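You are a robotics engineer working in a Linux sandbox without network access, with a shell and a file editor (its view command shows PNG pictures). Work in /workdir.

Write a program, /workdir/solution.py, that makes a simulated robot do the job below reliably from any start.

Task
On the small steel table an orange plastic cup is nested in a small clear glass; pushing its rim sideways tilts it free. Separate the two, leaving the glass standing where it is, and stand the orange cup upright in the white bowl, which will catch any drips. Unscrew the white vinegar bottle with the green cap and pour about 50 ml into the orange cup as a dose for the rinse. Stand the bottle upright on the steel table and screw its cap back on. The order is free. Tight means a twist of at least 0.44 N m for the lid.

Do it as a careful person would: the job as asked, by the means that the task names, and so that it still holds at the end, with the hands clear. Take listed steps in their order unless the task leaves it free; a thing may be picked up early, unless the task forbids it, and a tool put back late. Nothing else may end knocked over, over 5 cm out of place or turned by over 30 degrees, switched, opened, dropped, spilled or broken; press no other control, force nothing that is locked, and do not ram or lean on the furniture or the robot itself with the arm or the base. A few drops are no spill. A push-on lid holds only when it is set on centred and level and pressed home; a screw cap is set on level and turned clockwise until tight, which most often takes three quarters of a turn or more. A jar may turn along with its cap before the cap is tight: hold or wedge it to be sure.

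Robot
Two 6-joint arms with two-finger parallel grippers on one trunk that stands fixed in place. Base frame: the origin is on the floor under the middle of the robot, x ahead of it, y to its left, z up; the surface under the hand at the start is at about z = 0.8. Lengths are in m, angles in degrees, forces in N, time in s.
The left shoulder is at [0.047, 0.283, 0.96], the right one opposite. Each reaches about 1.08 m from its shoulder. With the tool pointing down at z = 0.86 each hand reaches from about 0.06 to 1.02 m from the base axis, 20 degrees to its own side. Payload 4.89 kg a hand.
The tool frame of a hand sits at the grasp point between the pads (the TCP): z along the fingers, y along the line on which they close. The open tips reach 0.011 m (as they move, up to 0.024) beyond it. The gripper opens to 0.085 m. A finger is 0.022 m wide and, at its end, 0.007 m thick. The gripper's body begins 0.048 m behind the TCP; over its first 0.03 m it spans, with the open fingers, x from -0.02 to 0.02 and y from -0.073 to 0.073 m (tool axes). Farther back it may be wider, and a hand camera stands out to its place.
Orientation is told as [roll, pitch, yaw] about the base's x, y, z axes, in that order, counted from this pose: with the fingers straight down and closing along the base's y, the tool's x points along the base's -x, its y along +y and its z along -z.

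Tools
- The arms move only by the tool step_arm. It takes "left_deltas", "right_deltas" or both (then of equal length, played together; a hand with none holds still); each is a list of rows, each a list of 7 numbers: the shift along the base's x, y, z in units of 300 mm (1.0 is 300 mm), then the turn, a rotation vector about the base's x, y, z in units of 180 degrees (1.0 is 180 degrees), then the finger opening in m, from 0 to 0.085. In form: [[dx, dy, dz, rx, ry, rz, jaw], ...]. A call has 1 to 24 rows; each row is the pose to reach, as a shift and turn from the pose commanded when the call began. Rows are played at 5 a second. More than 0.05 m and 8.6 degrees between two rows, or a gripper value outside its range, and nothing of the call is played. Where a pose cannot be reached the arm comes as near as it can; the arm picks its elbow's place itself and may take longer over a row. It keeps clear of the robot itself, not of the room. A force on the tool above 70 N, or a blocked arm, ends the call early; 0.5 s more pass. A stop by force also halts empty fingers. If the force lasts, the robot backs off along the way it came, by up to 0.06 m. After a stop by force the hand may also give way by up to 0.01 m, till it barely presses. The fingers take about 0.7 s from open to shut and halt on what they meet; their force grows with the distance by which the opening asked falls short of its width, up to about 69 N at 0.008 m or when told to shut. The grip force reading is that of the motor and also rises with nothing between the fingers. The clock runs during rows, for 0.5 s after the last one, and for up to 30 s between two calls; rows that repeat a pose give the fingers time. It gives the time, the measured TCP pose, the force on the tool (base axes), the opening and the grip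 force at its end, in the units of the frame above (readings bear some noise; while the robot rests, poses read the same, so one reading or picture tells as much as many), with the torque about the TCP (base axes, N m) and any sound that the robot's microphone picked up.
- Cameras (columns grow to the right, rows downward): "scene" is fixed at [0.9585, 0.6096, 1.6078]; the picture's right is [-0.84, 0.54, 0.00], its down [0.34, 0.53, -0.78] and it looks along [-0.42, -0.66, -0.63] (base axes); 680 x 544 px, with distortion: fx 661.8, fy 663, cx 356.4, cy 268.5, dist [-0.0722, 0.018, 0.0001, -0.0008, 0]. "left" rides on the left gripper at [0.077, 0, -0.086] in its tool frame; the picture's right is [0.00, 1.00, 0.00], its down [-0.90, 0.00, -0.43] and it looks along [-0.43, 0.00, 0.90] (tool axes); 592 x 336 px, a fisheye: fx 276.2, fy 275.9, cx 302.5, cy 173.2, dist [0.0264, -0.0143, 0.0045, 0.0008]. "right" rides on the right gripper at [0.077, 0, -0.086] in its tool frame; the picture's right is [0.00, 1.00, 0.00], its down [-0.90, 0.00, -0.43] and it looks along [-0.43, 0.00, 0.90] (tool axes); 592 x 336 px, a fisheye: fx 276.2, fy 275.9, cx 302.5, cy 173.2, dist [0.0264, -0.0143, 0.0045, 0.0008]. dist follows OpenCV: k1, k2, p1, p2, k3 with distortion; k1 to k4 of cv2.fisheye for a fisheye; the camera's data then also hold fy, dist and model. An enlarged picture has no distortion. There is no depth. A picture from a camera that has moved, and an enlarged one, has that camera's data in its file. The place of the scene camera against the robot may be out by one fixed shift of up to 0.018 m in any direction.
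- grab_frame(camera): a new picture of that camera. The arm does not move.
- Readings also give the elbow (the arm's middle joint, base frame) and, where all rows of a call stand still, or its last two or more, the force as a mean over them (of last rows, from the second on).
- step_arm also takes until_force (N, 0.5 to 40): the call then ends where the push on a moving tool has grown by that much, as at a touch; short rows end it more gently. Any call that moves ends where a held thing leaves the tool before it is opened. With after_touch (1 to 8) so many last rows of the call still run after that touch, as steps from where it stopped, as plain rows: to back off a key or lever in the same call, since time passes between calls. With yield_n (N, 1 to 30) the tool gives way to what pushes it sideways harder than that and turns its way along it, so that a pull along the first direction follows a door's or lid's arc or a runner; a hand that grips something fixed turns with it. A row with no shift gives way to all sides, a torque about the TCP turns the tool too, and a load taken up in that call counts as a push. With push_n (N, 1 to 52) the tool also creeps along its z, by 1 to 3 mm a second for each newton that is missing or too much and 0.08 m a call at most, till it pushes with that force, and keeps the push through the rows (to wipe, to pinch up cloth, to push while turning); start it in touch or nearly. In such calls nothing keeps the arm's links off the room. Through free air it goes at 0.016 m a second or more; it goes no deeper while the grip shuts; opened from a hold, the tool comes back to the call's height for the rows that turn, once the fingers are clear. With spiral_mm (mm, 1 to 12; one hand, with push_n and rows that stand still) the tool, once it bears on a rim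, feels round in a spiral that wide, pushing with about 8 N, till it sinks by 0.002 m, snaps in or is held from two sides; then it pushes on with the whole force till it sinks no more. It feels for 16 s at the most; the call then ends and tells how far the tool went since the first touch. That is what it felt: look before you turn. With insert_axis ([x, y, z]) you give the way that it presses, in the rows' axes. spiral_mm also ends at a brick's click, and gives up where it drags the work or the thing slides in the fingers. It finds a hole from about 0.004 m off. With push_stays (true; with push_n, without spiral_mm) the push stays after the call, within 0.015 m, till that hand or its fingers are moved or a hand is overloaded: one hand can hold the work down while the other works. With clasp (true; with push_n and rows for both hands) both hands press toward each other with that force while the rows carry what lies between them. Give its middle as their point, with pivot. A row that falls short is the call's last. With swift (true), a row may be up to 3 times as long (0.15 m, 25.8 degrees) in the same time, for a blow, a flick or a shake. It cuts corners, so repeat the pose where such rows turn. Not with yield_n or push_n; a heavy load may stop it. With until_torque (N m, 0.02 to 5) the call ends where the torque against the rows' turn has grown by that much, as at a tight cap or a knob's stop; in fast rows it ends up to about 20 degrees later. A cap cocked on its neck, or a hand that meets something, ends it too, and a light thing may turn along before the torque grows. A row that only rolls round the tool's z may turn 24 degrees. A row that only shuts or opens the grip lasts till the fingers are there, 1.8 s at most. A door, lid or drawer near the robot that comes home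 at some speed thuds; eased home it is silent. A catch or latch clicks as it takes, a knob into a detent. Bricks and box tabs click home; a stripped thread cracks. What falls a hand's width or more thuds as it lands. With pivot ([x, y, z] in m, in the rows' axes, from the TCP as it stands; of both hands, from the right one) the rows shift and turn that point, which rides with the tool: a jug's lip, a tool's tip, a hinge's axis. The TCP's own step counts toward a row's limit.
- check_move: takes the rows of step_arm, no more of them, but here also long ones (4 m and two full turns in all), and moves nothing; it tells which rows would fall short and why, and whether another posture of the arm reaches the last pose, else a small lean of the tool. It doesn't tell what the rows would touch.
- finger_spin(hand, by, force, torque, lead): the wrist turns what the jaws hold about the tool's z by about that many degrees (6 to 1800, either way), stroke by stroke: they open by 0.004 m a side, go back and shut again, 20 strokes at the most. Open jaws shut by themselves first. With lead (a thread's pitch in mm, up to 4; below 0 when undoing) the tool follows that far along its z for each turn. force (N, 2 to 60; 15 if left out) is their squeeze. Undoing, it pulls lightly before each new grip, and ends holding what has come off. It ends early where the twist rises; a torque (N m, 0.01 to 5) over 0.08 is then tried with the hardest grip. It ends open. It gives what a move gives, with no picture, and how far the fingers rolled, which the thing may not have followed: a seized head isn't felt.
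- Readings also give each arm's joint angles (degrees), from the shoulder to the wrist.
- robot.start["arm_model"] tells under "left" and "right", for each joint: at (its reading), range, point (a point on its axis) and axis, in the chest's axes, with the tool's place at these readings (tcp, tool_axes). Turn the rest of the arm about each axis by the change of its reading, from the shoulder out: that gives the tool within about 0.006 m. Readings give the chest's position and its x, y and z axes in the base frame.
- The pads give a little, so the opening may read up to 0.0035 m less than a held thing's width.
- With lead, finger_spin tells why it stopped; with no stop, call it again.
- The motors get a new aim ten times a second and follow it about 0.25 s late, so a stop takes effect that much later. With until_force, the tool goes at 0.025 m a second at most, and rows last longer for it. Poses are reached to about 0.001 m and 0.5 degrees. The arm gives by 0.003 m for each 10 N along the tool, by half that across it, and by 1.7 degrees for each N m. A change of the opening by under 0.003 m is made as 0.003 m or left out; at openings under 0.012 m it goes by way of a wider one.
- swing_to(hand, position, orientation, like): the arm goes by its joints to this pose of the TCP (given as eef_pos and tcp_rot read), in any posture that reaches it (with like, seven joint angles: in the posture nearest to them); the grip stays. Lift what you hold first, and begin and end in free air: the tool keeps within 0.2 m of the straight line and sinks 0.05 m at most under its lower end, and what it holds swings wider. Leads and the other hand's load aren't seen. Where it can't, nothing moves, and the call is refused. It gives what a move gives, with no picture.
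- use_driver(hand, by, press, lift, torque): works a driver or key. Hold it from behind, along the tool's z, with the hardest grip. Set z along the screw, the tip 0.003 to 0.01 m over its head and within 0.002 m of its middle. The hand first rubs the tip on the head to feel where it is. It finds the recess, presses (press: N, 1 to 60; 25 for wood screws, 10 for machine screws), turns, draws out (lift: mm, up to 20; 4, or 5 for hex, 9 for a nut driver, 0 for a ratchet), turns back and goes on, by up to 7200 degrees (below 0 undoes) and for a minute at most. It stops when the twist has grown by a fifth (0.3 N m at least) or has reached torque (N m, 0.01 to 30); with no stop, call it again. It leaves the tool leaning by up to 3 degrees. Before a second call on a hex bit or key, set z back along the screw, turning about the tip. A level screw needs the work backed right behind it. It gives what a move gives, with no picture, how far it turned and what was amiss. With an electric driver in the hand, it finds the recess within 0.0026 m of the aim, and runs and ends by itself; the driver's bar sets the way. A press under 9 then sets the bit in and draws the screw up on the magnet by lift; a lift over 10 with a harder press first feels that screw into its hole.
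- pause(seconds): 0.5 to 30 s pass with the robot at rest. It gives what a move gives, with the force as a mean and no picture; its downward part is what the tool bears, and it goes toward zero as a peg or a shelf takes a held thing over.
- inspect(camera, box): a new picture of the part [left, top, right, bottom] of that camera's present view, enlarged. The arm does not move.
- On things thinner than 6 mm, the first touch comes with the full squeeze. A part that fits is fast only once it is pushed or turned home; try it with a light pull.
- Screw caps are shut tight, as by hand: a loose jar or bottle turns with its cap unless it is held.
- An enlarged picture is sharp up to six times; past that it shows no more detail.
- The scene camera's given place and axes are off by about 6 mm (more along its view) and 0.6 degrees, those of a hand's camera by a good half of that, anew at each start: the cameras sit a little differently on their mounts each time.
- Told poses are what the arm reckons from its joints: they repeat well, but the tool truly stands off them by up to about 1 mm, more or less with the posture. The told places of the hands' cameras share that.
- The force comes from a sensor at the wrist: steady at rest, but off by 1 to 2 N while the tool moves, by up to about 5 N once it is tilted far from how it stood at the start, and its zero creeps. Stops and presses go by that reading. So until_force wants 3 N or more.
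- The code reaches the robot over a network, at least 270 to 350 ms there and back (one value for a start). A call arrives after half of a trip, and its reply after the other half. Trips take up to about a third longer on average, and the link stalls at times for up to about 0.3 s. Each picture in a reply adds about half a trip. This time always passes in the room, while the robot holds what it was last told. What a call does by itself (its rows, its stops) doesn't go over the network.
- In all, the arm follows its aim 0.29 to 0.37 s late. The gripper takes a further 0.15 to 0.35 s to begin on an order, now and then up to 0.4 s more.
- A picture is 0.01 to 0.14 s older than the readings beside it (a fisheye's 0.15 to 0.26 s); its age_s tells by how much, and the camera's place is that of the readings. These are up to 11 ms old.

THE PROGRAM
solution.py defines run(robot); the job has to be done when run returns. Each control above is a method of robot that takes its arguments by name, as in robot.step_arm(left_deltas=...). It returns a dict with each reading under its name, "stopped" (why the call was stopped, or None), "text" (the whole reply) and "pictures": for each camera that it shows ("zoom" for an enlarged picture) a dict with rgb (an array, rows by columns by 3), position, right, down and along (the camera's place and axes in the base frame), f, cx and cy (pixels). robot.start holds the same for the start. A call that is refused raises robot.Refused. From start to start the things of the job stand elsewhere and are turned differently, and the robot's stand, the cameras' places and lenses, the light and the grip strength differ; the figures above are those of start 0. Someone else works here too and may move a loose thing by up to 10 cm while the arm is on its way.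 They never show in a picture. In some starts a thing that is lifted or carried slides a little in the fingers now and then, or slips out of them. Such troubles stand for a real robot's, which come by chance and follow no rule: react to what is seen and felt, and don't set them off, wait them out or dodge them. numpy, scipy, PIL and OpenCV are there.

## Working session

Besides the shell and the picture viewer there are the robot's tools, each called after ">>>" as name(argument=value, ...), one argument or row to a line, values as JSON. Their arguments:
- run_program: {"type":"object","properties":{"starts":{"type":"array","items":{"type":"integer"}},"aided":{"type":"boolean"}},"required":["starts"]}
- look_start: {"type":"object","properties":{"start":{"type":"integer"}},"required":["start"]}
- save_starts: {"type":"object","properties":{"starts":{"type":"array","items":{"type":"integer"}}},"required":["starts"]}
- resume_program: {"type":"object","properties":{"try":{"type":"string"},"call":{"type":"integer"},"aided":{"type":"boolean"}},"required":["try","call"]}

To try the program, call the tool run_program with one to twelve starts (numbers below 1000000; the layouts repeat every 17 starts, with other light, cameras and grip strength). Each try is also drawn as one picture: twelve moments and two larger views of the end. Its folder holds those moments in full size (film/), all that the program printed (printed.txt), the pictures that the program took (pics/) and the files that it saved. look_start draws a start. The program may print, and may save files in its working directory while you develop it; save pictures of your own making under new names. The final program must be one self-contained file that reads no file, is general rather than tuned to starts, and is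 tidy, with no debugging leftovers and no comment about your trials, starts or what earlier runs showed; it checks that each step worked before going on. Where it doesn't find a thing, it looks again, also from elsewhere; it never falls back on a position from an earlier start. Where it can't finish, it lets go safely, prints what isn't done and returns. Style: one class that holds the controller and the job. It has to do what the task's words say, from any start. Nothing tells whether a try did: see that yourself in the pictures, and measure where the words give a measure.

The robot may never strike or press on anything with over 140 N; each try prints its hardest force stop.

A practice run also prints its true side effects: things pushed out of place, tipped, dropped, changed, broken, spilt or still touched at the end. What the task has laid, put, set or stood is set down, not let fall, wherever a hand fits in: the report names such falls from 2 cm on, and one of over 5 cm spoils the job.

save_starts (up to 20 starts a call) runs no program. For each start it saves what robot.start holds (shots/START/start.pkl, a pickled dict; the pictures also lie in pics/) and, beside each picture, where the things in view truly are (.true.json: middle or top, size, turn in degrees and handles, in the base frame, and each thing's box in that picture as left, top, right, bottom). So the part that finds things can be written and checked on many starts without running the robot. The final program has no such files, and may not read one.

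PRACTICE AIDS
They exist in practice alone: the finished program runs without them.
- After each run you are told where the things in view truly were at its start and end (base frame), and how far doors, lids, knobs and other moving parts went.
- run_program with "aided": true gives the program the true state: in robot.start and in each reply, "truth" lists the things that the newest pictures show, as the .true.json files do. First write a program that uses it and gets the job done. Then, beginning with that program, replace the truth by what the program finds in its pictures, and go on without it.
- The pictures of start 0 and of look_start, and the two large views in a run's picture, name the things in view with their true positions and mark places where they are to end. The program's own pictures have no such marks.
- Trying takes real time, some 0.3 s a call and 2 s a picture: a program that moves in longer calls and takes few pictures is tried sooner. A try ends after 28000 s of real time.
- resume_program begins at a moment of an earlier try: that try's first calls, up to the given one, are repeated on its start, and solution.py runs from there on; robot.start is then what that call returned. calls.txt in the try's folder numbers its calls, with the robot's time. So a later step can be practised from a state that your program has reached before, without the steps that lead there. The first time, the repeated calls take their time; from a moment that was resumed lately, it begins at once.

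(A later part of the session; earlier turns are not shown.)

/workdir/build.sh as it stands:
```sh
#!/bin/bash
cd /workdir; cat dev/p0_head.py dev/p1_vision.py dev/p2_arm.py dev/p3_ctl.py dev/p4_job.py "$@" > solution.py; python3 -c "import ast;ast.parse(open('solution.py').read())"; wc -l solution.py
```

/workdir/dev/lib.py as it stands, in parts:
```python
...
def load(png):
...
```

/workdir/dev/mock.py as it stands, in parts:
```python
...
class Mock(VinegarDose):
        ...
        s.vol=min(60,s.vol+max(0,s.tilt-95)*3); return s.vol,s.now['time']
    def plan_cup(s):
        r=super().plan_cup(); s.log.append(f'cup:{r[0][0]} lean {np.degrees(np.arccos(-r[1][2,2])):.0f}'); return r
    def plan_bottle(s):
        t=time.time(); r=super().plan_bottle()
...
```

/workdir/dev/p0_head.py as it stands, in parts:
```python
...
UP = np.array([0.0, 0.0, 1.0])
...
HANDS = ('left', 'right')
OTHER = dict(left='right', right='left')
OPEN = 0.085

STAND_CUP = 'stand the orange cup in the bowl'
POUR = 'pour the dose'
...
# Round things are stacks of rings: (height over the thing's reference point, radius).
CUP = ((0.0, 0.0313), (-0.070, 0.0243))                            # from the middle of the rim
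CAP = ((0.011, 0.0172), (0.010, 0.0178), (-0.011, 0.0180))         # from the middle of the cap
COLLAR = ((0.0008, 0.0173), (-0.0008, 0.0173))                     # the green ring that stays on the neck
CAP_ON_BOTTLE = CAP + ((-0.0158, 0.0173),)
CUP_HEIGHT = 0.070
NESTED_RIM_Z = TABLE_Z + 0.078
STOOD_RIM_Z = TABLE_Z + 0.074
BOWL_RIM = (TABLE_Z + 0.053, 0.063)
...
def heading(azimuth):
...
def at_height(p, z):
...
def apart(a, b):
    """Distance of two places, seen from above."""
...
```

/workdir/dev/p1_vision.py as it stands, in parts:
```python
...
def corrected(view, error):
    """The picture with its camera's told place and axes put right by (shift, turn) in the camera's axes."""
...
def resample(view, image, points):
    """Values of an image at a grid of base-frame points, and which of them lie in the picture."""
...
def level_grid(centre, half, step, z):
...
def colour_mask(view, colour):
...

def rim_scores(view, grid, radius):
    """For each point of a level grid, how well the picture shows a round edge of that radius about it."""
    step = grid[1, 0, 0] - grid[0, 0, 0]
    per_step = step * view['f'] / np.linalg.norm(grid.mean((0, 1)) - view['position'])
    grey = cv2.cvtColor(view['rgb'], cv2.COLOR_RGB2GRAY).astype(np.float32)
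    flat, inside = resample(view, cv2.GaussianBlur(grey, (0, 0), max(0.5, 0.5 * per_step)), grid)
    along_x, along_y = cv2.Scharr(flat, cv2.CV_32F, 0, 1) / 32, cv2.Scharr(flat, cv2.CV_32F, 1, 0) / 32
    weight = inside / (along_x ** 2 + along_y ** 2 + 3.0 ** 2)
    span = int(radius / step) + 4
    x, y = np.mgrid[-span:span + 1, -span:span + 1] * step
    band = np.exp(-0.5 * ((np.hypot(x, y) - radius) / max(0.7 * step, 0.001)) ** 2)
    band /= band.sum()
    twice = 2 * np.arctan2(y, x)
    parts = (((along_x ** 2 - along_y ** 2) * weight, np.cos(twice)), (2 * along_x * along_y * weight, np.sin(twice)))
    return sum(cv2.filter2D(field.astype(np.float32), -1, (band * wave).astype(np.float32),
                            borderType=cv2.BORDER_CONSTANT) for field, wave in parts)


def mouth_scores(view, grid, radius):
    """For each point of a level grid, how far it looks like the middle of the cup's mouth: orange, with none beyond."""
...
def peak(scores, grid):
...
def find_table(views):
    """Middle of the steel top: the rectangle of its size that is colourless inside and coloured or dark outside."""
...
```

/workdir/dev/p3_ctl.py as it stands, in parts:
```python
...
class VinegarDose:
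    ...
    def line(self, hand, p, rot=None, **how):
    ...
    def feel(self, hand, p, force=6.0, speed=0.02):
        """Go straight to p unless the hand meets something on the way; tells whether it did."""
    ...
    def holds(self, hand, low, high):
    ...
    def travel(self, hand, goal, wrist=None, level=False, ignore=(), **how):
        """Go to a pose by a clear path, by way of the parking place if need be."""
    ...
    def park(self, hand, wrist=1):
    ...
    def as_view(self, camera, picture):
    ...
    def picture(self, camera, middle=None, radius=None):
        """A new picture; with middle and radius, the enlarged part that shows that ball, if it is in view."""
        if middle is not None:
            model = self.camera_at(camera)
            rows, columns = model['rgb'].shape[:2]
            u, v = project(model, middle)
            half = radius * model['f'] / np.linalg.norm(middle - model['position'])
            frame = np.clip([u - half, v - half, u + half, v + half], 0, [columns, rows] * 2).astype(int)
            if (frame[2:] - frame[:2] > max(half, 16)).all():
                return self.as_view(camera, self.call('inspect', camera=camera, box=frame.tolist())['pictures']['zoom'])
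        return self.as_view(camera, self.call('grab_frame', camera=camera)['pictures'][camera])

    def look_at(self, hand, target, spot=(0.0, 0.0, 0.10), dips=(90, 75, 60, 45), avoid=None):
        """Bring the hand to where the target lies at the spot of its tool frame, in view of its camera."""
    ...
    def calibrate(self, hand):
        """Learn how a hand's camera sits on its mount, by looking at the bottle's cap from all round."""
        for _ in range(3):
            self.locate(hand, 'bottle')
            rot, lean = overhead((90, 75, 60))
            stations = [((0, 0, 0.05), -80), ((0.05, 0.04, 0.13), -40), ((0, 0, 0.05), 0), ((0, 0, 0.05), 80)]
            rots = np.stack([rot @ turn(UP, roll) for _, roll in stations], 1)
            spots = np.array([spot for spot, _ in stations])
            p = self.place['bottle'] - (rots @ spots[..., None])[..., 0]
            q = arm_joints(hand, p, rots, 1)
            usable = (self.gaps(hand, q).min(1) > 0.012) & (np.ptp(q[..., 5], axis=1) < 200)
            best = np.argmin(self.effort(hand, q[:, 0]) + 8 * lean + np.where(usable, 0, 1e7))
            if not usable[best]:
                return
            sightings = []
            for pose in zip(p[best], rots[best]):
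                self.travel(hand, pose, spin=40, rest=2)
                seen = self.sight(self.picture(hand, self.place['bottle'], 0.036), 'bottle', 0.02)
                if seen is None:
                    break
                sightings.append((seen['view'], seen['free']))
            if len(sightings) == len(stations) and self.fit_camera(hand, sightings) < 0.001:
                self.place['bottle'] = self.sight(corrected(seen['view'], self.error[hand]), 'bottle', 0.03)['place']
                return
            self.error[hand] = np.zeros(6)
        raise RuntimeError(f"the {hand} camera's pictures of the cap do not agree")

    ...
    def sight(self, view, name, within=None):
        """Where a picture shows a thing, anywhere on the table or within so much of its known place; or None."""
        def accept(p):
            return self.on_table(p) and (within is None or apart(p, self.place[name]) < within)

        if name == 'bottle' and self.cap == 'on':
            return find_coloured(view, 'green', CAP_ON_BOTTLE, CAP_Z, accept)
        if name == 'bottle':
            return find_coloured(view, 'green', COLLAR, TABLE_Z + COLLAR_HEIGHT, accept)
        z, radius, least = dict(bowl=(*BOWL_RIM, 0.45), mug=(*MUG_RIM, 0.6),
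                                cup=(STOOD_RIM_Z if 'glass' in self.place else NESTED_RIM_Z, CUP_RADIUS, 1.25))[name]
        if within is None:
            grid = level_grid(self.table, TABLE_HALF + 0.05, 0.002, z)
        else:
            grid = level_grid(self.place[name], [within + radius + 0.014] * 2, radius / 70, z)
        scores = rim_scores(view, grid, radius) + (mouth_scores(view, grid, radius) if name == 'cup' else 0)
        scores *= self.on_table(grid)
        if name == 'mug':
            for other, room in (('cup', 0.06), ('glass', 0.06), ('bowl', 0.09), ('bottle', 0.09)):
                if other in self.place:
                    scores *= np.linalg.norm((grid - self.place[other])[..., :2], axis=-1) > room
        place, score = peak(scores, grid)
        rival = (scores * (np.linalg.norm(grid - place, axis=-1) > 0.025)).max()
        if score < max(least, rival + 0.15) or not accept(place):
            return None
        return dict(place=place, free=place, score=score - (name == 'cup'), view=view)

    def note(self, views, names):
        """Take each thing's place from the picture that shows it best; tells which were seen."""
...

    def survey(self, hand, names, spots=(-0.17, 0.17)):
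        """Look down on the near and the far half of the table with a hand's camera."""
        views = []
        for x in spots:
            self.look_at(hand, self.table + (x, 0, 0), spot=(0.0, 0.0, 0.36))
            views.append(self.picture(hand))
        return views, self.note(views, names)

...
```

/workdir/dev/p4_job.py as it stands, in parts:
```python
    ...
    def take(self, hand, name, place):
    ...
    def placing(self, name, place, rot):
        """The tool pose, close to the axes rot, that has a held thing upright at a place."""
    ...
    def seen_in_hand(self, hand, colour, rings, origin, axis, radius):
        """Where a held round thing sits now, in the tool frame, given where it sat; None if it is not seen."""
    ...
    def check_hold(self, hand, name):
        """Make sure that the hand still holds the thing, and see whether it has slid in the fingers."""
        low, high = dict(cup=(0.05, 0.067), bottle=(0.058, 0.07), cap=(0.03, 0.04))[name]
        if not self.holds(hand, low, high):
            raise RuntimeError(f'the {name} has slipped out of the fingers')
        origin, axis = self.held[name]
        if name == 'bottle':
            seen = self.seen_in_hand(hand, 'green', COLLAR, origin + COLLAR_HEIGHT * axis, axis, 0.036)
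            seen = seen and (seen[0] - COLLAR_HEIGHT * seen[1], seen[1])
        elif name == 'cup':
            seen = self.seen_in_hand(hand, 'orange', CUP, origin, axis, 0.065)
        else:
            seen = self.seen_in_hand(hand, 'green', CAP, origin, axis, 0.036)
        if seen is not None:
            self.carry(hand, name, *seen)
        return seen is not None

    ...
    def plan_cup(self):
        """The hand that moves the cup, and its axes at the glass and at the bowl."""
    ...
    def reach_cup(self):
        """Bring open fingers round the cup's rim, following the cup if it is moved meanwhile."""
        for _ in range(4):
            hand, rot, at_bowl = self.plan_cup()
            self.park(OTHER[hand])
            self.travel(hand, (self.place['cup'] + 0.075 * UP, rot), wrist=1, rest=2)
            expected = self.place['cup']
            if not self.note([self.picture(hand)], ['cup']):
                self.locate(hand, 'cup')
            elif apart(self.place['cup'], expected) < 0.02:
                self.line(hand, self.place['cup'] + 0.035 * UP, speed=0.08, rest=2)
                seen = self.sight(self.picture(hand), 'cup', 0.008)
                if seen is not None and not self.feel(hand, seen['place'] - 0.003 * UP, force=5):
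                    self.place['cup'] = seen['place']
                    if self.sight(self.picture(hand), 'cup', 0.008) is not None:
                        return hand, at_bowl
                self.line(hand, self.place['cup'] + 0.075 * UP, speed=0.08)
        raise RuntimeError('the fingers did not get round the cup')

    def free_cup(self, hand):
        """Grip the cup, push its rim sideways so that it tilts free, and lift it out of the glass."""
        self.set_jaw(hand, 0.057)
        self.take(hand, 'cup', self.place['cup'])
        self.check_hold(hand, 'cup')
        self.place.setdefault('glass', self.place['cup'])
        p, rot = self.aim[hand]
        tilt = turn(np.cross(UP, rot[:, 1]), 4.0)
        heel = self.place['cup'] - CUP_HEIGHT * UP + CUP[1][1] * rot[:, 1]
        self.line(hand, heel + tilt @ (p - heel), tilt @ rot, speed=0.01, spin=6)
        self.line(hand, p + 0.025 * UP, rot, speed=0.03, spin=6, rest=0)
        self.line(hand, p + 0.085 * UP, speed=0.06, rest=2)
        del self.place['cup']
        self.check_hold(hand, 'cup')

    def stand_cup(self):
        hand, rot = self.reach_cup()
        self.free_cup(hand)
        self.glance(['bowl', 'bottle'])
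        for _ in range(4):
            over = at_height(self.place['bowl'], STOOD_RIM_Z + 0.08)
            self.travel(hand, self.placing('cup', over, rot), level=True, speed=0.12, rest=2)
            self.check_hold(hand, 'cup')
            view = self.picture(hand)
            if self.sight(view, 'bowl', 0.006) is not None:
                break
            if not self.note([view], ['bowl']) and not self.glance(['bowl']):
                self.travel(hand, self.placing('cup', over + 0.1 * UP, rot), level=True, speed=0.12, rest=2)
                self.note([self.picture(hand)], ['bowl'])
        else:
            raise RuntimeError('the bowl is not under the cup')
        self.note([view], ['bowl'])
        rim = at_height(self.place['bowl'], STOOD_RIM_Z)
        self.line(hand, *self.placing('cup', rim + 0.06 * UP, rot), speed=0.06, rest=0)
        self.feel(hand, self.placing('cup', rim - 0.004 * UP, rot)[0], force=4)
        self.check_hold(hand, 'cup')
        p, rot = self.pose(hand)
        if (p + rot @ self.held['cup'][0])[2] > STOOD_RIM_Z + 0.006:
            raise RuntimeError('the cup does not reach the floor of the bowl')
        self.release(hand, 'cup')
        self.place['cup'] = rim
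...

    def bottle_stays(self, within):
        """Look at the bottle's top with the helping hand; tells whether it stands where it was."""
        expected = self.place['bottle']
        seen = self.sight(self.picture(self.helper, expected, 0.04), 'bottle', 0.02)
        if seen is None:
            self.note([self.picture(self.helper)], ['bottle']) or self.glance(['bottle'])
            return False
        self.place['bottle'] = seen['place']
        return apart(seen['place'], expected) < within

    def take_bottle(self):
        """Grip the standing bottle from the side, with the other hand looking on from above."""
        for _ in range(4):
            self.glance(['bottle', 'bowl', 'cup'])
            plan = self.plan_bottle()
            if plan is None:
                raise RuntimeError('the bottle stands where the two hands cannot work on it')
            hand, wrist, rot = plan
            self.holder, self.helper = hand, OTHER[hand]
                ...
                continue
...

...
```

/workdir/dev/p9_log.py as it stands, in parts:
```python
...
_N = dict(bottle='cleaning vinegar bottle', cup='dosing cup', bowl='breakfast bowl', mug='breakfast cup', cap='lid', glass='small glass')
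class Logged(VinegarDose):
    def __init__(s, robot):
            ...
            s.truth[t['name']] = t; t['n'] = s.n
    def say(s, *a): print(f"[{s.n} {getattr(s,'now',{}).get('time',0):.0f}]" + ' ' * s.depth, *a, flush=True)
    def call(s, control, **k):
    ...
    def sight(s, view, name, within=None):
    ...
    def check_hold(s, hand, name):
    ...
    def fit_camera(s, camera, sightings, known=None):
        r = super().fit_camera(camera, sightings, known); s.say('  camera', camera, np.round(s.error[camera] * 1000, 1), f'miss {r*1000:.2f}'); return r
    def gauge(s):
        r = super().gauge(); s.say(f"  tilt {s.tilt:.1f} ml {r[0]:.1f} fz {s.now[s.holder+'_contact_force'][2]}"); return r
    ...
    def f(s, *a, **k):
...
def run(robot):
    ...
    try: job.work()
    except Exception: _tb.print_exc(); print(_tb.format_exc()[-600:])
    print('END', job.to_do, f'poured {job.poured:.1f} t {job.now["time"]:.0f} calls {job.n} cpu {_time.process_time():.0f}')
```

```bash
cd /workdir; python3 - <<'EOF'
s=open('dev/p0_head.py').read()
s=s.replace("CAP = ((0.011, 0.0172), (0.010, 0.0178), (-0.011, 0.0180)) ","CAP = ((0.011, 0.0178), (0.0098, 0.018), (-0.011, 0.018))  ")
s=s.replace("COLLAR = ((0.0008, 0.0173), (-0.0008, 0.0173)) ","COLLAR = ((0.0008, 0.0179), (-0.0008, 0.0179)) ").replace("((-0.0158, 0.0173),)","((-0.0152, 0.0179),)").replace("(-0.070, 0.0243)","(-0.070, 0.0235)")
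s=s.replace("OPEN = 0.085\n","OPEN = 0.085\nABOVE_FINGERS = [106, 0, 486, 240]    # this part of a hand camera's view, enlarged, is better exposed than the whole\n")
open('dev/p0_head.py','w').write(s)

s=open('dev/p1_vision.py').read()
s=s.replace('''def rim_scores(view, grid, radius):
    """For each point of a level grid, how well the picture shows a round edge of that radius about it."""''','''def rim_scores(view, grid, radius, orange=True):
    """For each point of a level grid, how well the picture shows a round edge of that radius about it.

    The edges of orange things count only with orange.
    """''')
s=s.replace('''    span = int(radius / step) + 4
''','''    if not orange:
        weight *= cv2.dilate(resample(view, colour_mask(view, 'orange'), grid)[0], np.ones((7, 7))) == 0
    span = int(radius / step) + 4
''')
open('dev/p1_vision.py','w').write(s)

s=open('dev/p3_ctl.py').read()
s=s.replace("scores = rim_scores(view, grid, radius) + (mouth_scores(view, grid, radius) if name == 'cup' else 0)","scores = rim_scores(view, grid, radius, name == 'cup') + (mouth_scores(view, grid, radius) if name == 'cup' else 0)")
s=s.replace("dict(bowl=(*BOWL_RIM, 0.45)","dict(bowl=(*BOWL_RIM, 0.45 if within is None else 0.28)")
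s=s.replace('''        return self.as_view(camera, self.call('grab_frame', camera=camera)['pictures'][camera])
''','''        if camera in HANDS:
            return self.as_view(camera, self.call('inspect', camera=camera, box=ABOVE_FINGERS)['pictures']['zoom'])
        return self.as_view(camera, self.call('grab_frame', camera=camera)['pictures'][camera])
''')
a=s.index("    def survey(self"); 
s=s[:a]+'''    def survey(self, hand, names):
        """Look down on the table part by part with a hand's camera, until all these things are found."""
        missing = list(names)
        for x in (0.0, 0.2, -0.2, 0.1, -0.1):
            self.look_at(hand, self.table + (x, 0, 0), spot=(0.0, 0.0, 0.33))
            seen = self.note([self.picture(hand)], missing)
            missing = [name for name in missing if name not in seen]
            if not missing:
                return

    def spot(self, hand, name, within):
        """Look for a thing from where the hand is; tells whether it is within so much of its known place."""
        expected = self.place[name]
        size = dict(bottle=0.02, cup=0.04, bowl=0.068)[name]
        seen = self.sight(self.picture(hand, expected, size + 0.02), name, 0.02)
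        if seen is not None:
            self.place[name] = seen['place']
        elif not self.note([self.picture(hand)], [name]):
            self.glance([name])
            return False
        return apart(self.place[name], expected) < within

    def locate(self, hand, name):
        """Find a thing from close by, following it if it has been moved."""
        for attempt in range(6):
            expected = self.place[name]
            side = heading(120 * attempt) if attempt else None
            self.look_at(hand, expected, spot=(0.02, 0.0, 0.17 if name == 'bowl' else 0.11), avoid=side)
            if self.spot(hand, name, 0.02):
                return
            if attempt and apart(self.place[name], expected) < 0.001:
                self.survey(hand, [name])
        raise RuntimeError(f'the {name} is not to be found')

    def glance(self, names):
        """Check with the scene camera that the things are where they were; tells whether one has been moved."""
        view = self.picture('scene')
        moved = False
        for name in names:
            seen = self.sight(view, name)
            if seen is not None and seen['score'] > 0.6 and apart(seen['place'], self.place.get(name, UP)) > 0.02:
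                self.place[name] = seen['place']
                moved = True
        return moved

    def get_bearings(self):
        """Find the table and the things on it, and calibrate the right hand's camera and the scene camera."""
        names = ('bottle', 'cup', 'bowl', 'mug')
        views = list(self.first.values())
        self.table = find_table(views)
        self.note(views, names)
        self.park('left')
        missing = [name for name in names[:3] if name not in self.place]
        if missing:
            self.survey('right', [name for name in missing if name not in self.note([self.picture('scene')], missing)])
        if any(name not in self.place for name in missing):
            raise RuntimeError('not all of bottle, cup and bowl are to be found')
        self.calibrate('right')
        self.locate('right', 'bowl')
        self.park('right')
        scene = self.picture('scene')
        pairs = [(self.sight(scene, name, 0.045), self.place[name]) for name in ('bottle', 'bowl')]
        pairs = [((scene, seen['free']), place) for seen, place in pairs if seen is not None]
        if pairs and self.fit_camera('scene', *zip(*pairs)) > 0.006:
            self.error['scene'] = np.zeros(6)
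        scene = corrected(scene, self.error['scene'])
        self.table = find_table([scene] + [self.first[hand] for hand in HANDS])
        self.note([scene], ['cup', 'mug'])
        if 'mug' not in self.place:
            self.survey('left', ['mug'])

'''
s=s.replace('''        """Learn how a hand's camera sits on its mount, by looking at the bottle's cap from all round."""
''','''        """Learn how a hand's camera sits on its mount, by looking at the bottle's cap from all round."""
''')
open('dev/p3_ctl.py','w').write(s)

s=open('dev/p4_job.py').read()
a=s.index("            expected = self.place['cup']\n            if not self.note"); b=s.index("        raise RuntimeError('the fingers did not get round the cup')")
s=s[:a]+'''            expected = self.place['cup']
            if self.spot(hand, 'cup', 0.02):
                self.line(hand, self.place['cup'] + 0.035 * UP, speed=0.08, rest=2)
                if (self.spot(hand, 'cup', 0.008) and not self.feel(hand, self.place['cup'] - 0.003 * UP, force=5)
                        and self.spot(hand, 'cup', 0.006)):
                    return hand, at_bowl
                self.line(hand, at_height(self.aim[hand][0], NESTED_RIM_Z + 0.075), speed=0.08)
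            elif self.place['cup'] is expected:
                self.locate(hand, 'cup')
'''+s[b:]
s=s.replace('''        self.take(hand, 'cup', self.place['cup'])
        self.check_hold(hand, 'cup')
''','''        if not self.holds(hand, 0.05, 0.067):
            raise RuntimeError('the cup is not between the fingers')
        self.take(hand, 'cup', self.place['cup'])
''')
s=s.replace('''            seen = self.seen_in_hand(hand, 'orange', CUP, origin, axis, 0.065)
''','''            seen = self.seen_in_hand(hand, 'orange', CUP, origin, axis, 0.06)
            if seen is not None and np.linalg.norm(seen[0] - origin) < 0.004 and seen[1] @ axis > 0.99:
                return True
''')
a=s.index("        self.glance(['bowl', 'bottle'])\n        for _ in range(4):"); b=s.index("        rim = at_height(self.place['bowl'], STOOD_RIM_Z)")
s=s[:a]+'''        self.glance(['bowl', 'bottle'])
        for attempt in range(6):
            over = at_height(self.place['bowl'], STOOD_RIM_Z + 0.08)
            self.travel(hand, self.placing('cup', over, rot), level=True, speed=0.12, rest=2)
            if self.spot(hand, 'bowl', 0.015):
                break
            if apart(self.place['bowl'], over) < 0.001:
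                aside = over + 0.05 * (1 + attempt) * UP - 0.05 * at_height(rot[:, 0], 0)
                self.travel(hand, self.placing('cup', aside, rot), level=True, speed=0.12, rest=2)
                self.spot(hand, 'bowl', 0.015)
        else:
            raise RuntimeError('the bowl is not under the cup')
        self.check_hold(hand, 'cup')
'''+s[b:]
s=s.replace('''        view = self.picture(hand)
        if len(self.note([view], ['cup', 'bowl'])) < 2 or apart(self.place['cup'], self.place['bowl']) > 0.015:
''','''        if not self.spot(hand, 'cup', 0.02) or apart(self.place['cup'], self.place['bowl']) > 0.015:
''')
a=s.index("    def bottle_stays"); b=s.index("    def take_bottle")
s=s[:a]+s[b:]
import re
s=re.sub(r"self\.bottle_stays\(([0-9.]+)\)",r"self.spot(self.helper, 'bottle', \1)",s)
open('dev/p4_job.py','w').write(s)
s=open('dev/p9_log.py').read()
s=s.replace('''{getattr(s,'now',{}).get('time',0):.0f}]"''','''{getattr(s,'now',{}).get('time',0):.0f} r{_time.time()-_T0:.0f}]"''').replace("class Logged","_T0=_time.time()\nclass Logged")
s=s.replace("except Exception: _tb.print_exc(); print(_tb.format_exc()[-600:])","except Exception as e: print('CRASH', repr(e), [(f.name, f.lineno) for f in _tb.extract_tb(e.__traceback__) if f.name != 'f'])")
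s=s.replace("    def gauge(s):","    def plan_cup(s):\n        s.say('  table', s.table, s.truth.get('ware table', {}).get('top')); return super().plan_cup()\n    def gauge(s):")
s=s.replace("    print('END'","    print('.' * 1500)\n    print('END'")
open('dev/p9_log.py','w').write(s)
EOF
export OMP_NUM_THREADS=1; python3 dev/mock.py 0 1 2 | cut -c1-200; ./build.sh dev/p9_log.py
cat > dev/t.py <<'EOF'
exec(open('dev/lib.py').read())
R='runs/009_start0/pics/'
for f in('062_zoom','063_left','066_zoom'):
    v=load(R+f+'.png'); g=level_grid([0.45,0.1],[0.17,0.17],0.0009,0.853); s=rim_scores(v,g,0.063,False); p,sc=peak(s,g); print(f,p,sc,(s*(np.linalg.norm(g-p,axis=-1)>0.025)).max())
EOF
python3 dev/t.py
```

```text
0 None  B [0.593 0.033] W [0.426 0.132] C [0.74 0.16] ok | cup:l lean 0 bot:l w-1 az 10 dip 5 (2.3s) to 75 az 5 | t 286 calls 135 cpu 5
1 None  B [0.316 0.163] W [0.582 0.14 ] C [0.74  0.211] ok | cup:l lean 0 bot:l w1 az -150 dip 5 (1.9s) to 315 az -115 | t 277 calls 132 cpu 4
2 None  B [ 0.362 -0.109] W [ 0.592 -0.169] C [0.74  0.002] ok | cup:l lean 0 bot:l w-1 az -40 dip 5 (1.3s) to 270 az -20 | t 284 calls 136 cpu 3
1479 solution.py
062_zoom [0.4239 0.1342 0.853 ] 0.3845972716808319 0.21580268
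063_left [0.3447 0.0073 0.853 ] 0.19802191853523254 0.17691591
066_zoom [0.4257 0.1342 0.853 ] 0.29858964681625366 0.13939393
```

>>> run_program(
  starts=[0,1,2],
  aided=true,
)

```text
start 0: the program ran to its end; ended at 151 s after 64 calls; force stops 0; side effects: open vinegar is still touched; open vinegar/cap is still touched; picture: runs/010_start0/film.png
truly, at the start (base frame, m): dosing cup middle [0.74, 0.16, 0.843], turned 90.0 degrees; breakfast bowl middle [0.426, 0.132, 0.827], turned -150.0 degrees; cleaning vinegar bottle middle [0.593, 0.033, 0.904], turned 105.0 degrees; ware table top [0.6, 0.03, 0.8], turned 90.0 degrees; lid middle [0.593, 0.033, 1.0], turned 105.0 degrees; stud press lever middle [0.599, -0.38, 1.089], turned to -0.0 degrees (shut 0.0, open 19.0); press ram middle [0.64, -0.38, 0.991], slid to -0.0 (shut 0.0, open 0.042); small glass middle [0.74, 0.16, 0.825], turned 90.0 degrees; apron strap middle [0.498, -0.375, 0.862], its own corners [[0.536, -0.509, 0.861], [0.544, -0.249, 0.861], [0.473, -0.243, 0.861], [0.464, -0.501, 0.862]], 100% lying open
truly, at the end (base frame, m): dosing cup middle [0.424, 0.134, 0.839], turned 75.0 degrees; breakfast bowl middle [0.426, 0.132, 0.827], turned -150.0 degrees; cleaning vinegar bottle middle [0.593, 0.033, 0.934], turned 105.0 degrees; ware table top [0.6, 0.03, 0.8], turned 90.0 degrees; lid middle [0.34, -0.3, 1.247], turned -94.0 degrees; small glass middle [0.74, 0.16, 0.825], turned 90.0 degrees; breakfast cup middle [0.86, 0.095, 0.838], turned 90.0 degrees; stud press lever middle [0.599, -0.38, 1.089], turned to -0.0 degrees (shut 0.0, open 19.0); press ram middle [0.64, -0.38, 0.991], slid to -0.0 (shut 0.0, open 0.042); apron strap middle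 [0.498, -0.375, 0.862], its own corners [[0.536, -0.509, 0.861], [0.544, -0.249, 0.861], [0.473, -0.243, 0.861], [0.464, -0.501, 0.862]], 100% lying open; softener bottle middle [0.89, -0.27, 0.989], turned -100.0 degrees
truly, parts that move: stud press lever turns from 0 (shut) to 19 (open) degrees: -0 at the start, -0 to -0 on the way, -0 at the end; press ram slides from 0 (shut) to 42 (open) mm: -0 at the start, -0 to -0 on the way, -0 at the end
_eef_pos: [0.5931, 0.032 | rolled -340.0
[58 138 r281]    hold cap True w 0.0357 [-1.1  0.7 14. ] [ 0.034 -0.002 -0.999] tilt 2.3 err [-298.5  301.2  -67.9] true tilt 0
[59 138 r285]    hold bottle True w 0.0651 [-107.9   -0.1  -22.1] [0.997 0.002 0.083] tilt 9.3 err [-14.3  -2.9   3.3] true tilt 0
[59 138 r285] pour
[59 138 r285]  bring_bottle
[62 147 r307]     see cup scene None [0.424 0.131 0.874] sc 0.83 dz 0.0 err [ 0. -3.]
[62 147 r307]     see bowl scene None [0.43  0.131 0.853] sc 0.63 dz 0.0 err [ 4. -1.]
[64 150 r316]     hold bottle True w 0.0651 [-107.4    0.4  -22.8] [0.996 0.002 0.088] tilt 9.5 err [-14.3  -3.8   3.3] true tilt 0
[64 150 r316]   raised RuntimeError('there is no room to pour')
[64 150 r316]  raised RuntimeError('there is no room to pour')
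CRASH RuntimeError('there is no room to pour') [('run', 1476), ('work', 1410), ('pour', 1295), ('bring_bottle', 1272)]
............................................................................................................................................................................................................................................................................................................................................................................................................................................................................................................................................................................................................................................................................................................................................................................................................................................................................................................................................................................................................................................................................................................................................................................................................................................................................................................................................................................................................................................................................................................................................................
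END ['pour the dose', 'stand the bottle up and screw its cap tight'] poured 0.0 t 150 calls 64 cpu 9

start 1: the program ran to its end; ended at 84 s after 42 calls; force stops 0; side effects: none; picture: runs/010_start1/film.png
truly, at the start (base frame, m): dosing cup middle [0.74, 0.211, 0.843], turned 90.0 degrees; breakfast bowl middle [0.582, 0.14, 0.827], turned 32.0 degrees; cleaning vinegar bottle middle [0.316, 0.163, 0.904], turned 33.0 degrees; ware table top [0.6, 0.08, 0.8], turned 90.0 degrees; lid middle [0.316, 0.163, 1.0], turned 33.0 degrees; stud press lever middle [0.599, -0.33, 1.089], turned to -0.0 degrees (shut 0.0, open 19.0)
truly, at the end (base frame, m): dosing cup middle [0.581, 0.141, 0.839], turned 74.0 degrees; breakfast bowl middle [0.582, 0.14, 0.827], turned 32.0 degrees; cleaning vinegar bottle middle [0.316, 0.163, 0.904], turned 33.0 degrees; ware table top [0.6, 0.08, 0.8], turned 90.0 degrees; lid middle [0.316, 0.163, 1.0], turned 33.0 degrees; small glass middle [0.74, 0.211, 0.825], turned 90.0 degrees
truly, parts that move: stud press lever turns from 0 (shut) to 19 (open) degrees: -0 at the start, -0 to -0 on the way, -0 at the end; press ram slides from 0 (shut) to 42 (open) mm: -0 at the start, -0 to -0 on the way, -0 at the end
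  0.1378 0.853 ] sc 0.47 dz 0.0 err [ 0.  -2.2]
[30 56 r137]    hold cup True w 0.0611 [-3.7 -2.   3.9] [ 0.018  0.002 -1.   ] tilt 0.2 err [ 0.4 -3.4 -6.7] true tilt 1
[33 63 r154]    hold cup True w 0.0611 [-4.  -2.6  8.5] [ 0.197  0.002 -0.98 ] tilt 10.3 err [  5.   -8.  -10.2] true tilt 1
[36 68 r162]    see cup left 0.02 [0.5798 0.1409 0.874 ] sc 0.61 dz 0.0 err [-1.2 -0.1]
[36 68 r162] take_bottle
[37 68 r165]    see bottle scene None none
[37 68 r165]    see bowl scene None [0.583 0.138 0.853] sc 0.60 dz 0.0 err [ 1. -2.]
[37 68 r165]    see cup scene None none
[40 81 r180]    see bottle right 0.02 [0.3163 0.1641 1.    ] sc 0.99 dz -1.2 err [0.3 1.1]
[42 84 r184]  raised RuntimeError('the left arm fell short of its path')
CRASH RuntimeError('the left arm fell short of its path') [('run', 1476), ('work', 1406), ('take_bottle', 1167), ('line', 614), ('follow', 610), ('play', 595)]
............................................................................................................................................................................................................................................................................................................................................................................................................................................................................................................................................................................................................................................................................................................................................................................................................................................................................................................................................................................................................................................................................................................................................................................................................................................................................................................................................................................................................................................................................................................................................................
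END ['pour the dose', 'stand the bottle up and screw its cap tight'] poured 0.0 t 84 calls 42 cpu 7

start 2: the program ran to its end; ended at 194 s after 90 calls; force stops 0; side effects: open vinegar tipped; open vinegar is still touched; open vinegar/cap is still touched; bowl is still touched; picture: runs/010_start2/film.png
truly, at the start (base frame, m): dosing cup middle [0.74, 0.002, 0.843], turned 90.0 degrees; breakfast bowl middle [0.592, -0.169, 0.827], turned -157.0 degrees; cleaning vinegar bottle middle [0.362, -0.109, 0.904], turned -152.0 degrees; ware table top [0.6, -0.02, 0.8], turned 90.0 degrees; stud press lever middle [0.599, -0.43, 1.089], turned to -0.0 degrees (shut 0.0, open 19.0); press ram middle [0.64, -0.43, 0.991], slid to -0.0 (shut 0.0, open 0.042); lid middle [0.362, -0.109, 1.0], turned -152.0 degrees; apron strap middle [0.498, -0.425, 0.862], its own corners [[0.536, -0.559, 0.861], [0.544, -0.299, 0.861], [0.473, -0.293, 0.861], [0.464, -0.551, 0.862]], 100% lying open; small glass middle [0.74, 0.002, 0.825], turned 90.0 degrees
truly, at the end (base frame, m): dosing cup middle [0.59, -0.162, 0.845], turned 75.0 degrees; breakfast bowl middle [0.592, -0.166, 0.833], turned -158.0 degrees; cleaning vinegar bottle middle [0.619, -0.072, 0.9], turned -160.0 degrees; ware table top [0.6, -0.02, 0.8], turned 90.0 degrees; lid middle [0.511, -0.236, 0.952], turned -169.0 degrees; small glass middle [0.74, 0.002, 0.825], turned 90.0 degrees; apron strap middle [0.498, -0.425, 0.862], its own corners [[0.536, -0.559, 0.861], [0.544, -0.299, 0.861], [0.473, -0.293, 0.861], [0.464, -0.551, 0.862]], 100% lying open; press ram middle [0.64, -0.43, 0.991], slid to -0.0 (shut 0.0, open 0.042); stud press lever middle [0.599,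 -0.43, 1.089], turned to -0.0 degrees (shut 0.0, open 19.0); breakfast cup middle [0.86, -0.064, 0.838], turned 90.0 degrees; softener bottle middle [0.89, -0.32, 0.989], turned -100.0 degrees; press stud middle [0.73, -0.535, 0.863], turned 90.0 degrees; press stud middle [0.73, -0.56, 0.863], turned 90.0 degrees; lid middle [0.89, -0.32, 1.11], turned -100.0 degrees; coat button middle [0.7, -0.62, 0.862], turned 90.0 degrees
truly, parts that move: stud press lever turns from 0 (shut) to 19 (open) degrees: -0 at the start, -0 to -0 on the way, -0 at the end; press ram slides from 0 (shut) to 42 (open) mm: -0 at the start, -0 to -0 on the way, -0 at the end
]    see cup right 0.008 [ 0.5903 -0.1674  0.874 ] sc 0.71 dz 0.0 err [-0.7  0.6]
[80 184 r390]    tilt 53.0 ml 0.0 fz -1.0
[82 186 r394]    see cup right 0.008 [ 0.5903 -0.1674  0.874 ] sc 0.71 dz 0.0 err [-0.7  0.6]
[82 186 r394]    tilt 56.0 ml 0.0 fz -0.6
[84 188 r402]    see cup right 0.008 [ 0.5903 -0.1674  0.874 ] sc 0.69 dz 0.0 err [-0.7  0.6]
[84 188 r402]    tilt 58.9 ml 0.0 fz -0.8
[86 190 r410]    see cup right 0.008 [ 0.5898 -0.1678  0.874 ] sc 0.68 dz 0.0 err [-1.1  0.2]
[86 190 r410]    tilt 61.7 ml 0.0 fz -0.3
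[88 192 r419]    see cup right 0.008 [ 0.5894 -0.16    0.874 ] sc 0.61 dz 0.0 err [-0.6  4. ]
[88 192 r419]    tilt 64.2 ml 0.0 fz 5.1
[90 193 r430]    see cup right 0.008 none
[90 193 r430]  raised RuntimeError('the cup has been moved')
CRASH RuntimeError('the cup has been moved') [('run', 1476), ('work', 1410), ('pour', 1309), ('gauge', 1464), ('gauge', 1290)]
............................................................................................................................................................................................................................................................................................................................................................................................................................................................................................................................................................................................................................................................................................................................................................................................................................................................................................................................................................................................................................................................................................................................................................................................................................................................................................................................................................................................................................................................................................................................................................
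END ['pour the dose', 'stand the bottle up and screw its cap tight'] poured 0.0 t 193 calls 90 cpu 11
```

```bash
cd /workdir; grep -v '^\.\.\.' runs/010_start0/printed.txt | cut -c1-200 | tail -n +8| head -60; echo; grep -v '^\.\.\.' runs/010_start2/printed.txt | cut -c1-200 | tail -n +25 | head -40; ls runs/010_start0/pics runs/010_start2/pics| grep png | tr '\n' ' '
```

```text
[11 20 r46]     see bottle right 0.02 [0.593  0.0298 1.    ] sc 0.98 dz 1.1 err [-0.  -3.2]
[11 20 r46]     camera right [-1.8 -1.2  1.1  0.1 -2.5 -1.6] miss 0.15
[11 20 r46]     see bottle right 0.03 [0.5927 0.0325 1.    ] sc 0.99 dz -0.4 err [-0.3 -0.5]
[11 20 r46]  locate right bowl
[13 23 r54]     see bowl right 0.02 [0.4258 0.1313 0.853 ] sc 0.79 dz 0.0 err [-0.2 -0.7]
[15 29 r66]    see bottle scene 0.045 [0.605  0.0213 1.    ] sc 1.00 dz -0.5 err [ 12.  -11.7]
[15 29 r66]    see bowl scene 0.045 [0.4357 0.1223 0.853 ] sc 0.64 dz 0.0 err [ 9.7 -9.7]
[15 29 r66]    camera scene [11.4  1.8  5.4 -0.4  4.2  2. ] miss 1.06
[15 29 r66]    see cup scene None [0.74  0.161 0.878] sc 0.84 dz 0.0 err [0. 1.]
[15 29 r66]    see mug scene None [0.862 0.083 0.875] sc 0.89 dz 0.0 err [  2. -12.]
[15 29 r66] stand_cup
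[15 29 r66]  reach_cup
[15 29 r66]     table [0.61  0.045 0.8  ] [0.6, 0.03, 0.8]
[17 34 r79]     see cup left 0.02 [0.7396 0.1614 0.878 ] sc 0.78 dz 0.0 err [-0.4  1.4]
[19 37 r85]     see cup left 0.02 [0.74  0.161 0.878] sc 0.73 dz 0.0 err [0. 1.]
[21 40 r94]     see cup left 0.02 [0.7404 0.1606 0.878 ] sc 0.59 dz 0.0 err [0.4 0.6]
[21 40 r94]  free_cup left
[26 50 r119]     hold cup True w 0.0612 [-0.6 -0.5 -2.5] [-0.003  0.    -1.   ] tilt 0.2 err [-0.1  0.1 -0.5] true tilt 0
[27 50 r123]    see bowl scene None none
[27 50 r123]    see bottle scene None [0.594  0.0327 1.    ] sc 0.63 dz -23.4 err [ 1.  -0.3]
[29 56 r137]    see bowl left 0.02 [0.424 0.134 0.853] sc 0.36 dz 0.0 err [-2.  2.]
[30 56 r140]    hold cup True w 0.0612 [-0.6 -0.5 -2.5] [-0.003  0.    -1.   ] tilt 0.0 err [-0.5 -0.9 -0.4] true tilt 0
[32 63 r154]    stop: stopped in row 18 (left hand): the force on the tool changed by as much as was asked; the commanded pose now lies on the row's line, as far along as t | heard: None
[33 63 r157]    hold cup False w 0.0612 [-0.6 -0.5 -2.5] [-0.003  0.    -1.   ] tilt 0.1 err [ 0.  -0.3  0.1] true tilt 0
[36 68 r166]    see cup left 0.02 [0.4244 0.1353 0.874 ] sc 0.73 dz 0.0 err [0.4 1.3]
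[36 68 r166] take_bottle
[37 68 r168]    see bottle scene None [0.5934 0.0317 1.    ] sc 0.98 dz -6.2 err [ 0.4 -1.3]
[37 68 r168]    see bowl scene None none
[37 68 r168]    see cup scene None [0.424 0.131 0.874] sc 0.50 dz 0.0 err [ 0. -3.]
[37 68 r170]  flip_wrist left
[44 91 r196]    see bottle right 0.02 [0.5925 0.0323 1.    ] sc 0.99 dz -0.7 err [-0.5 -0.7]
[46 94 r200]    see bottle right 0.02 [0.5926 0.0325 1.    ] sc 0.99 dz -0.5 err [-0.4 -0.5]
[48 98 r207]    see bottle right 0.02 [0.5926 0.0324 1.    ] sc 0.99 dz -0.5 err [-0.4 -0.6]
[50 102 r211] unscrew
[52 104 r216]    see bottle right 0.02 [0.5932 0.0313 1.    ] sc 0.99 dz -0.9 err [ 0.2 -1.7]
[56 135 r271]    stop: it has come off its thread and is still held | heard: None
[56 135 r271]     finger_spin time: 135.1 ; left_eef_pos: [0.5923, 0.0317, 0.9106] ; left_tcp_rot: [4.3, 85.4, -165.6] ; left_contact_force: [-5.2, 2.3, 1.5] ; left_ft_torque: [-0.1, 0.21, -0.53] ; le
[58 138 r281]    hold cap True w 0.0357 [-1.1  0.7 14. ] [ 0.034 -0.002 -0.999] tilt 2.3 err [-298.5  301.2  -67.9] true tilt 0
[59 138 r285]    hold bottle True w 0.0651 [-107.9   -0.1  -22.1] [0.997 0.002 0.083] tilt 9.3 err [-14.3  -2.9   3.3] true tilt 0
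[59 138 r285] pour
[59 138 r285]  bring_bottle
[62 147 r307]     see cup scene None [0.424 0.131 0.874] sc 0.83 dz 0.0 err [ 0. -3.]
[62 147 r307]     see bowl scene None [0.43  0.131 0.853] sc 0.63 dz 0.0 err [ 4. -1.]
[64 150 r316]     hold bottle True w 0.0651 [-107.4    0.4  -22.8] [0.996 0.002 0.088] tilt 9.5 err [-14.3  -3.8   3.3] true tilt 0
[64 150 r316]   raised RuntimeError('there is no room to pour')
[64 150 r316]  raised RuntimeError('there is no room to pour')
CRASH RuntimeError('there is no room to pour') [('run', 1476), ('work', 1410), ('pour', 1295), ('bring_bottle', 1272)]
END ['pour the dose', 'stand the bottle up and screw its cap tight'] poured 0.0 t 150 calls 64 cpu 9

[27 55 r127]     hold cup True w 0.0609 [ 2.5 -0.3 -6. ] [ 0.006  0.003 -1.   ] tilt 0.5 err [ 2.5 -3.1  4. ] true tilt 0
[28 55 r130]    see bowl scene None none
[28 55 r130]    see bottle scene None [ 0.3601 -0.1081  1.    ] sc 0.87 dz 44.5 err [-1.9  0.9]
[30 60 r141]    see bowl left 0.02 [ 0.5929 -0.1713  0.853 ] sc 0.53 dz 0.0 err [ 0.9 -2.3]
[31 60 r144]    hold cup False w 0.0609 [ 2.5 -0.3 -6. ] [ 0.006  0.003 -1.   ] tilt 0.2 err [ 1.7 -3.4  4.2] true tilt 0
[33 67 r157]    stop: stopped in row 18 (left hand): the force on the tool changed by as much as was asked; the commanded pose now lies on the row's line, as far along as t | heard: None
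[34 67 r159]    hold cup True w 0.0609 [ 2.5 -0.3 -6. ] [ 0.006  0.003 -1.   ] tilt 0.2 err [ 1.6 -3.4  3.9] true tilt 0
[37 72 r169]    see cup left 0.02 [ 0.5929 -0.1726  0.874 ] sc 0.62 dz 0.0 err [ 1.9 -4.6]
[37 72 r169] take_bottle
[38 72 r171]    see bottle scene None none
[38 72 r171]    see bowl scene None [ 0.592 -0.169  0.853] sc 0.70 dz 0.0 err [0. 0.]
[38 72 r171]    see cup scene None none
[38 72 r173]  flip_wrist left
[46 97 r201]    see bottle right 0.02 [ 0.361  -0.1083  1.    ] sc 0.98 dz -1.2 err [-1.   0.7]
[48 100 r205]    see bottle right 0.02 [ 0.361  -0.1084  1.    ] sc 0.98 dz -1.2 err [-1.   0.6]
[50 104 r212]    see bottle right 0.02 [ 0.3609 -0.1084  1.    ] sc 0.99 dz -1.1 err [-1.1  0.6]
[52 109 r216] unscrew
[54 110 r221]    see bottle right 0.02 [ 0.3612 -0.1085  1.    ] sc 0.98 dz -1.1 err [-0.8  0.5]
[58 143 r277]    stop: it has come off its thread and is still held | heard: None
[58 143 r277]     finger_spin time: 143.2 ; left_eef_pos: [0.3608, -0.108, 0.9101] ; left_tcp_rot: [2.5, 84.9, 152.3] ; left_contact_force: [1.3, 0.5, 1.2] ; left_ft_torque: [0.05, 0.15, -0.09] ; left
[60 146 r288]    hold cap True w 0.0357 [-2.7 -0.5 12.9] [ 0.038  0.    -0.999] tilt 2.2 err [-2.5  0.2 -1.3] true tilt 0
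[61 146 r293]    hold bottle True w 0.0655 [-112.1   22.2  -13.6] [0.998 0.004 0.06 ] tilt 8.6 err [-19.5 -14.6  -1.4] true tilt 0
[61 146 r293] pour
[61 146 r293]  bring_bottle
[64 156 r315]     see cup scene None [ 0.59  -0.167  0.874] sc 0.78 dz 0.0 err [-1.  1.]
[64 156 r315]     see bowl scene None [ 0.592 -0.169  0.853] sc 0.76 dz 0.0 err [0. 0.]
[66 159 r324]     hold bottle True w 0.0655 [-108.1    0.3  -54.5] [0.969 0.004 0.246] tilt 19.3 err [-27.1  15.4   1.9] true tilt 0
[68 165 r344]     hold bottle True w 0.0655 [-108.2    0.1  -54.1] [0.969 0.004 0.246] tilt 0.3 err [-28.7  -0.2  -9.2] true tilt 19
[71 174 r362]     see cup right 0.015 [ 0.5898 -0.1678  0.874 ] sc 0.70 dz 0.0 err [-1.1  0.2]
[73 178 r373]    hold bottle False w 0.0655 [-108.2    0.1  -54.1] [0.969 0.004 0.246] tilt 43.9 err [-29.6   6.   -6.9] true tilt 47
[74 178 r376]    see cup right 0.008 [ 0.5898 -0.1678  0.874 ] sc 0.67 dz 0.0 err [-1.1  0.2]
[74 178 r376]    tilt 44.0 ml 0.0 fz -0.5
[76 181 r380]    see cup right 0.008 [ 0.5903 -0.1674  0.874 ] sc 0.70 dz 0.0 err [-0.7  0.6]
[76 181 r380]    tilt 47.0 ml 0.0 fz -0.8
[78 182 r385]    see cup right 0.008 [ 0.5903 -0.1674  0.874 ] sc 0.71 dz 0.0 err [-0.7  0.6]
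[78 182 r385]    tilt 50.0 ml 0.0 fz -1.0
[80 184 r390]    see cup right 0.008 [ 0.5903 -0.1674  0.874 ] sc 0.71 dz 0.0 err [-0.7  0.6]
[80 184 r390]    tilt 53.0 ml 0.0 fz -1.0
[82 186 r394]    see cup right 0.008 [ 0.5903 -0.1674  0.874 ] sc 0.71 dz 0.0 err [-0.7  0.6]
[82 186 r394]    tilt 56.0 ml 0.0 fz -0.6
000_left.png 000_right.png 000_scene.png 004_zoom.png 006_zoom.png 009_zoom.png 011_zoom.png 014_zoom.png 016_zoom.png 019_scene.png 022_zoom.png 024_zoom.png 027_zoom.png 033_zoom.png 035_scene.png 037_zoom.png 039_zoom.png 043_zoom.png 047_zoom.png 048_scene.png 059_zoom.png 061_zoom.png 064_zoom.png 069_zoom.png 077_zoom.png 078_zoom.png 082_scene.png 084_zoom.png 000_left.png 000_right.png 000_scene.png 004_zoom.png 006_zoom.png 009_zoom.png 011_zoom.png 014_zoom.png 016_zoom.png 020_scene.png 023_zoom.png 025_zoom.png 028_zoom.png 034_zoom.png 035_scene.png 037_zoom.png 038_zoom.png 042_zoom.png 046_zoom.png 047_scene.png 059_zoom.png 061_zoom.png 064_zoom.png 069_zoom.png 077_zoom.png 078_zoom.png 082_scene.png 084_zoom.png 087_zoom.png 090_zoom.png 093_zoom.png 094_zoom.png 096_zoom.png 098_zoom.png 100_zoom.png 102_zoom.png 105_zoom.png 107_zoom.png 109_zoom.png 111_zoom.png 
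```

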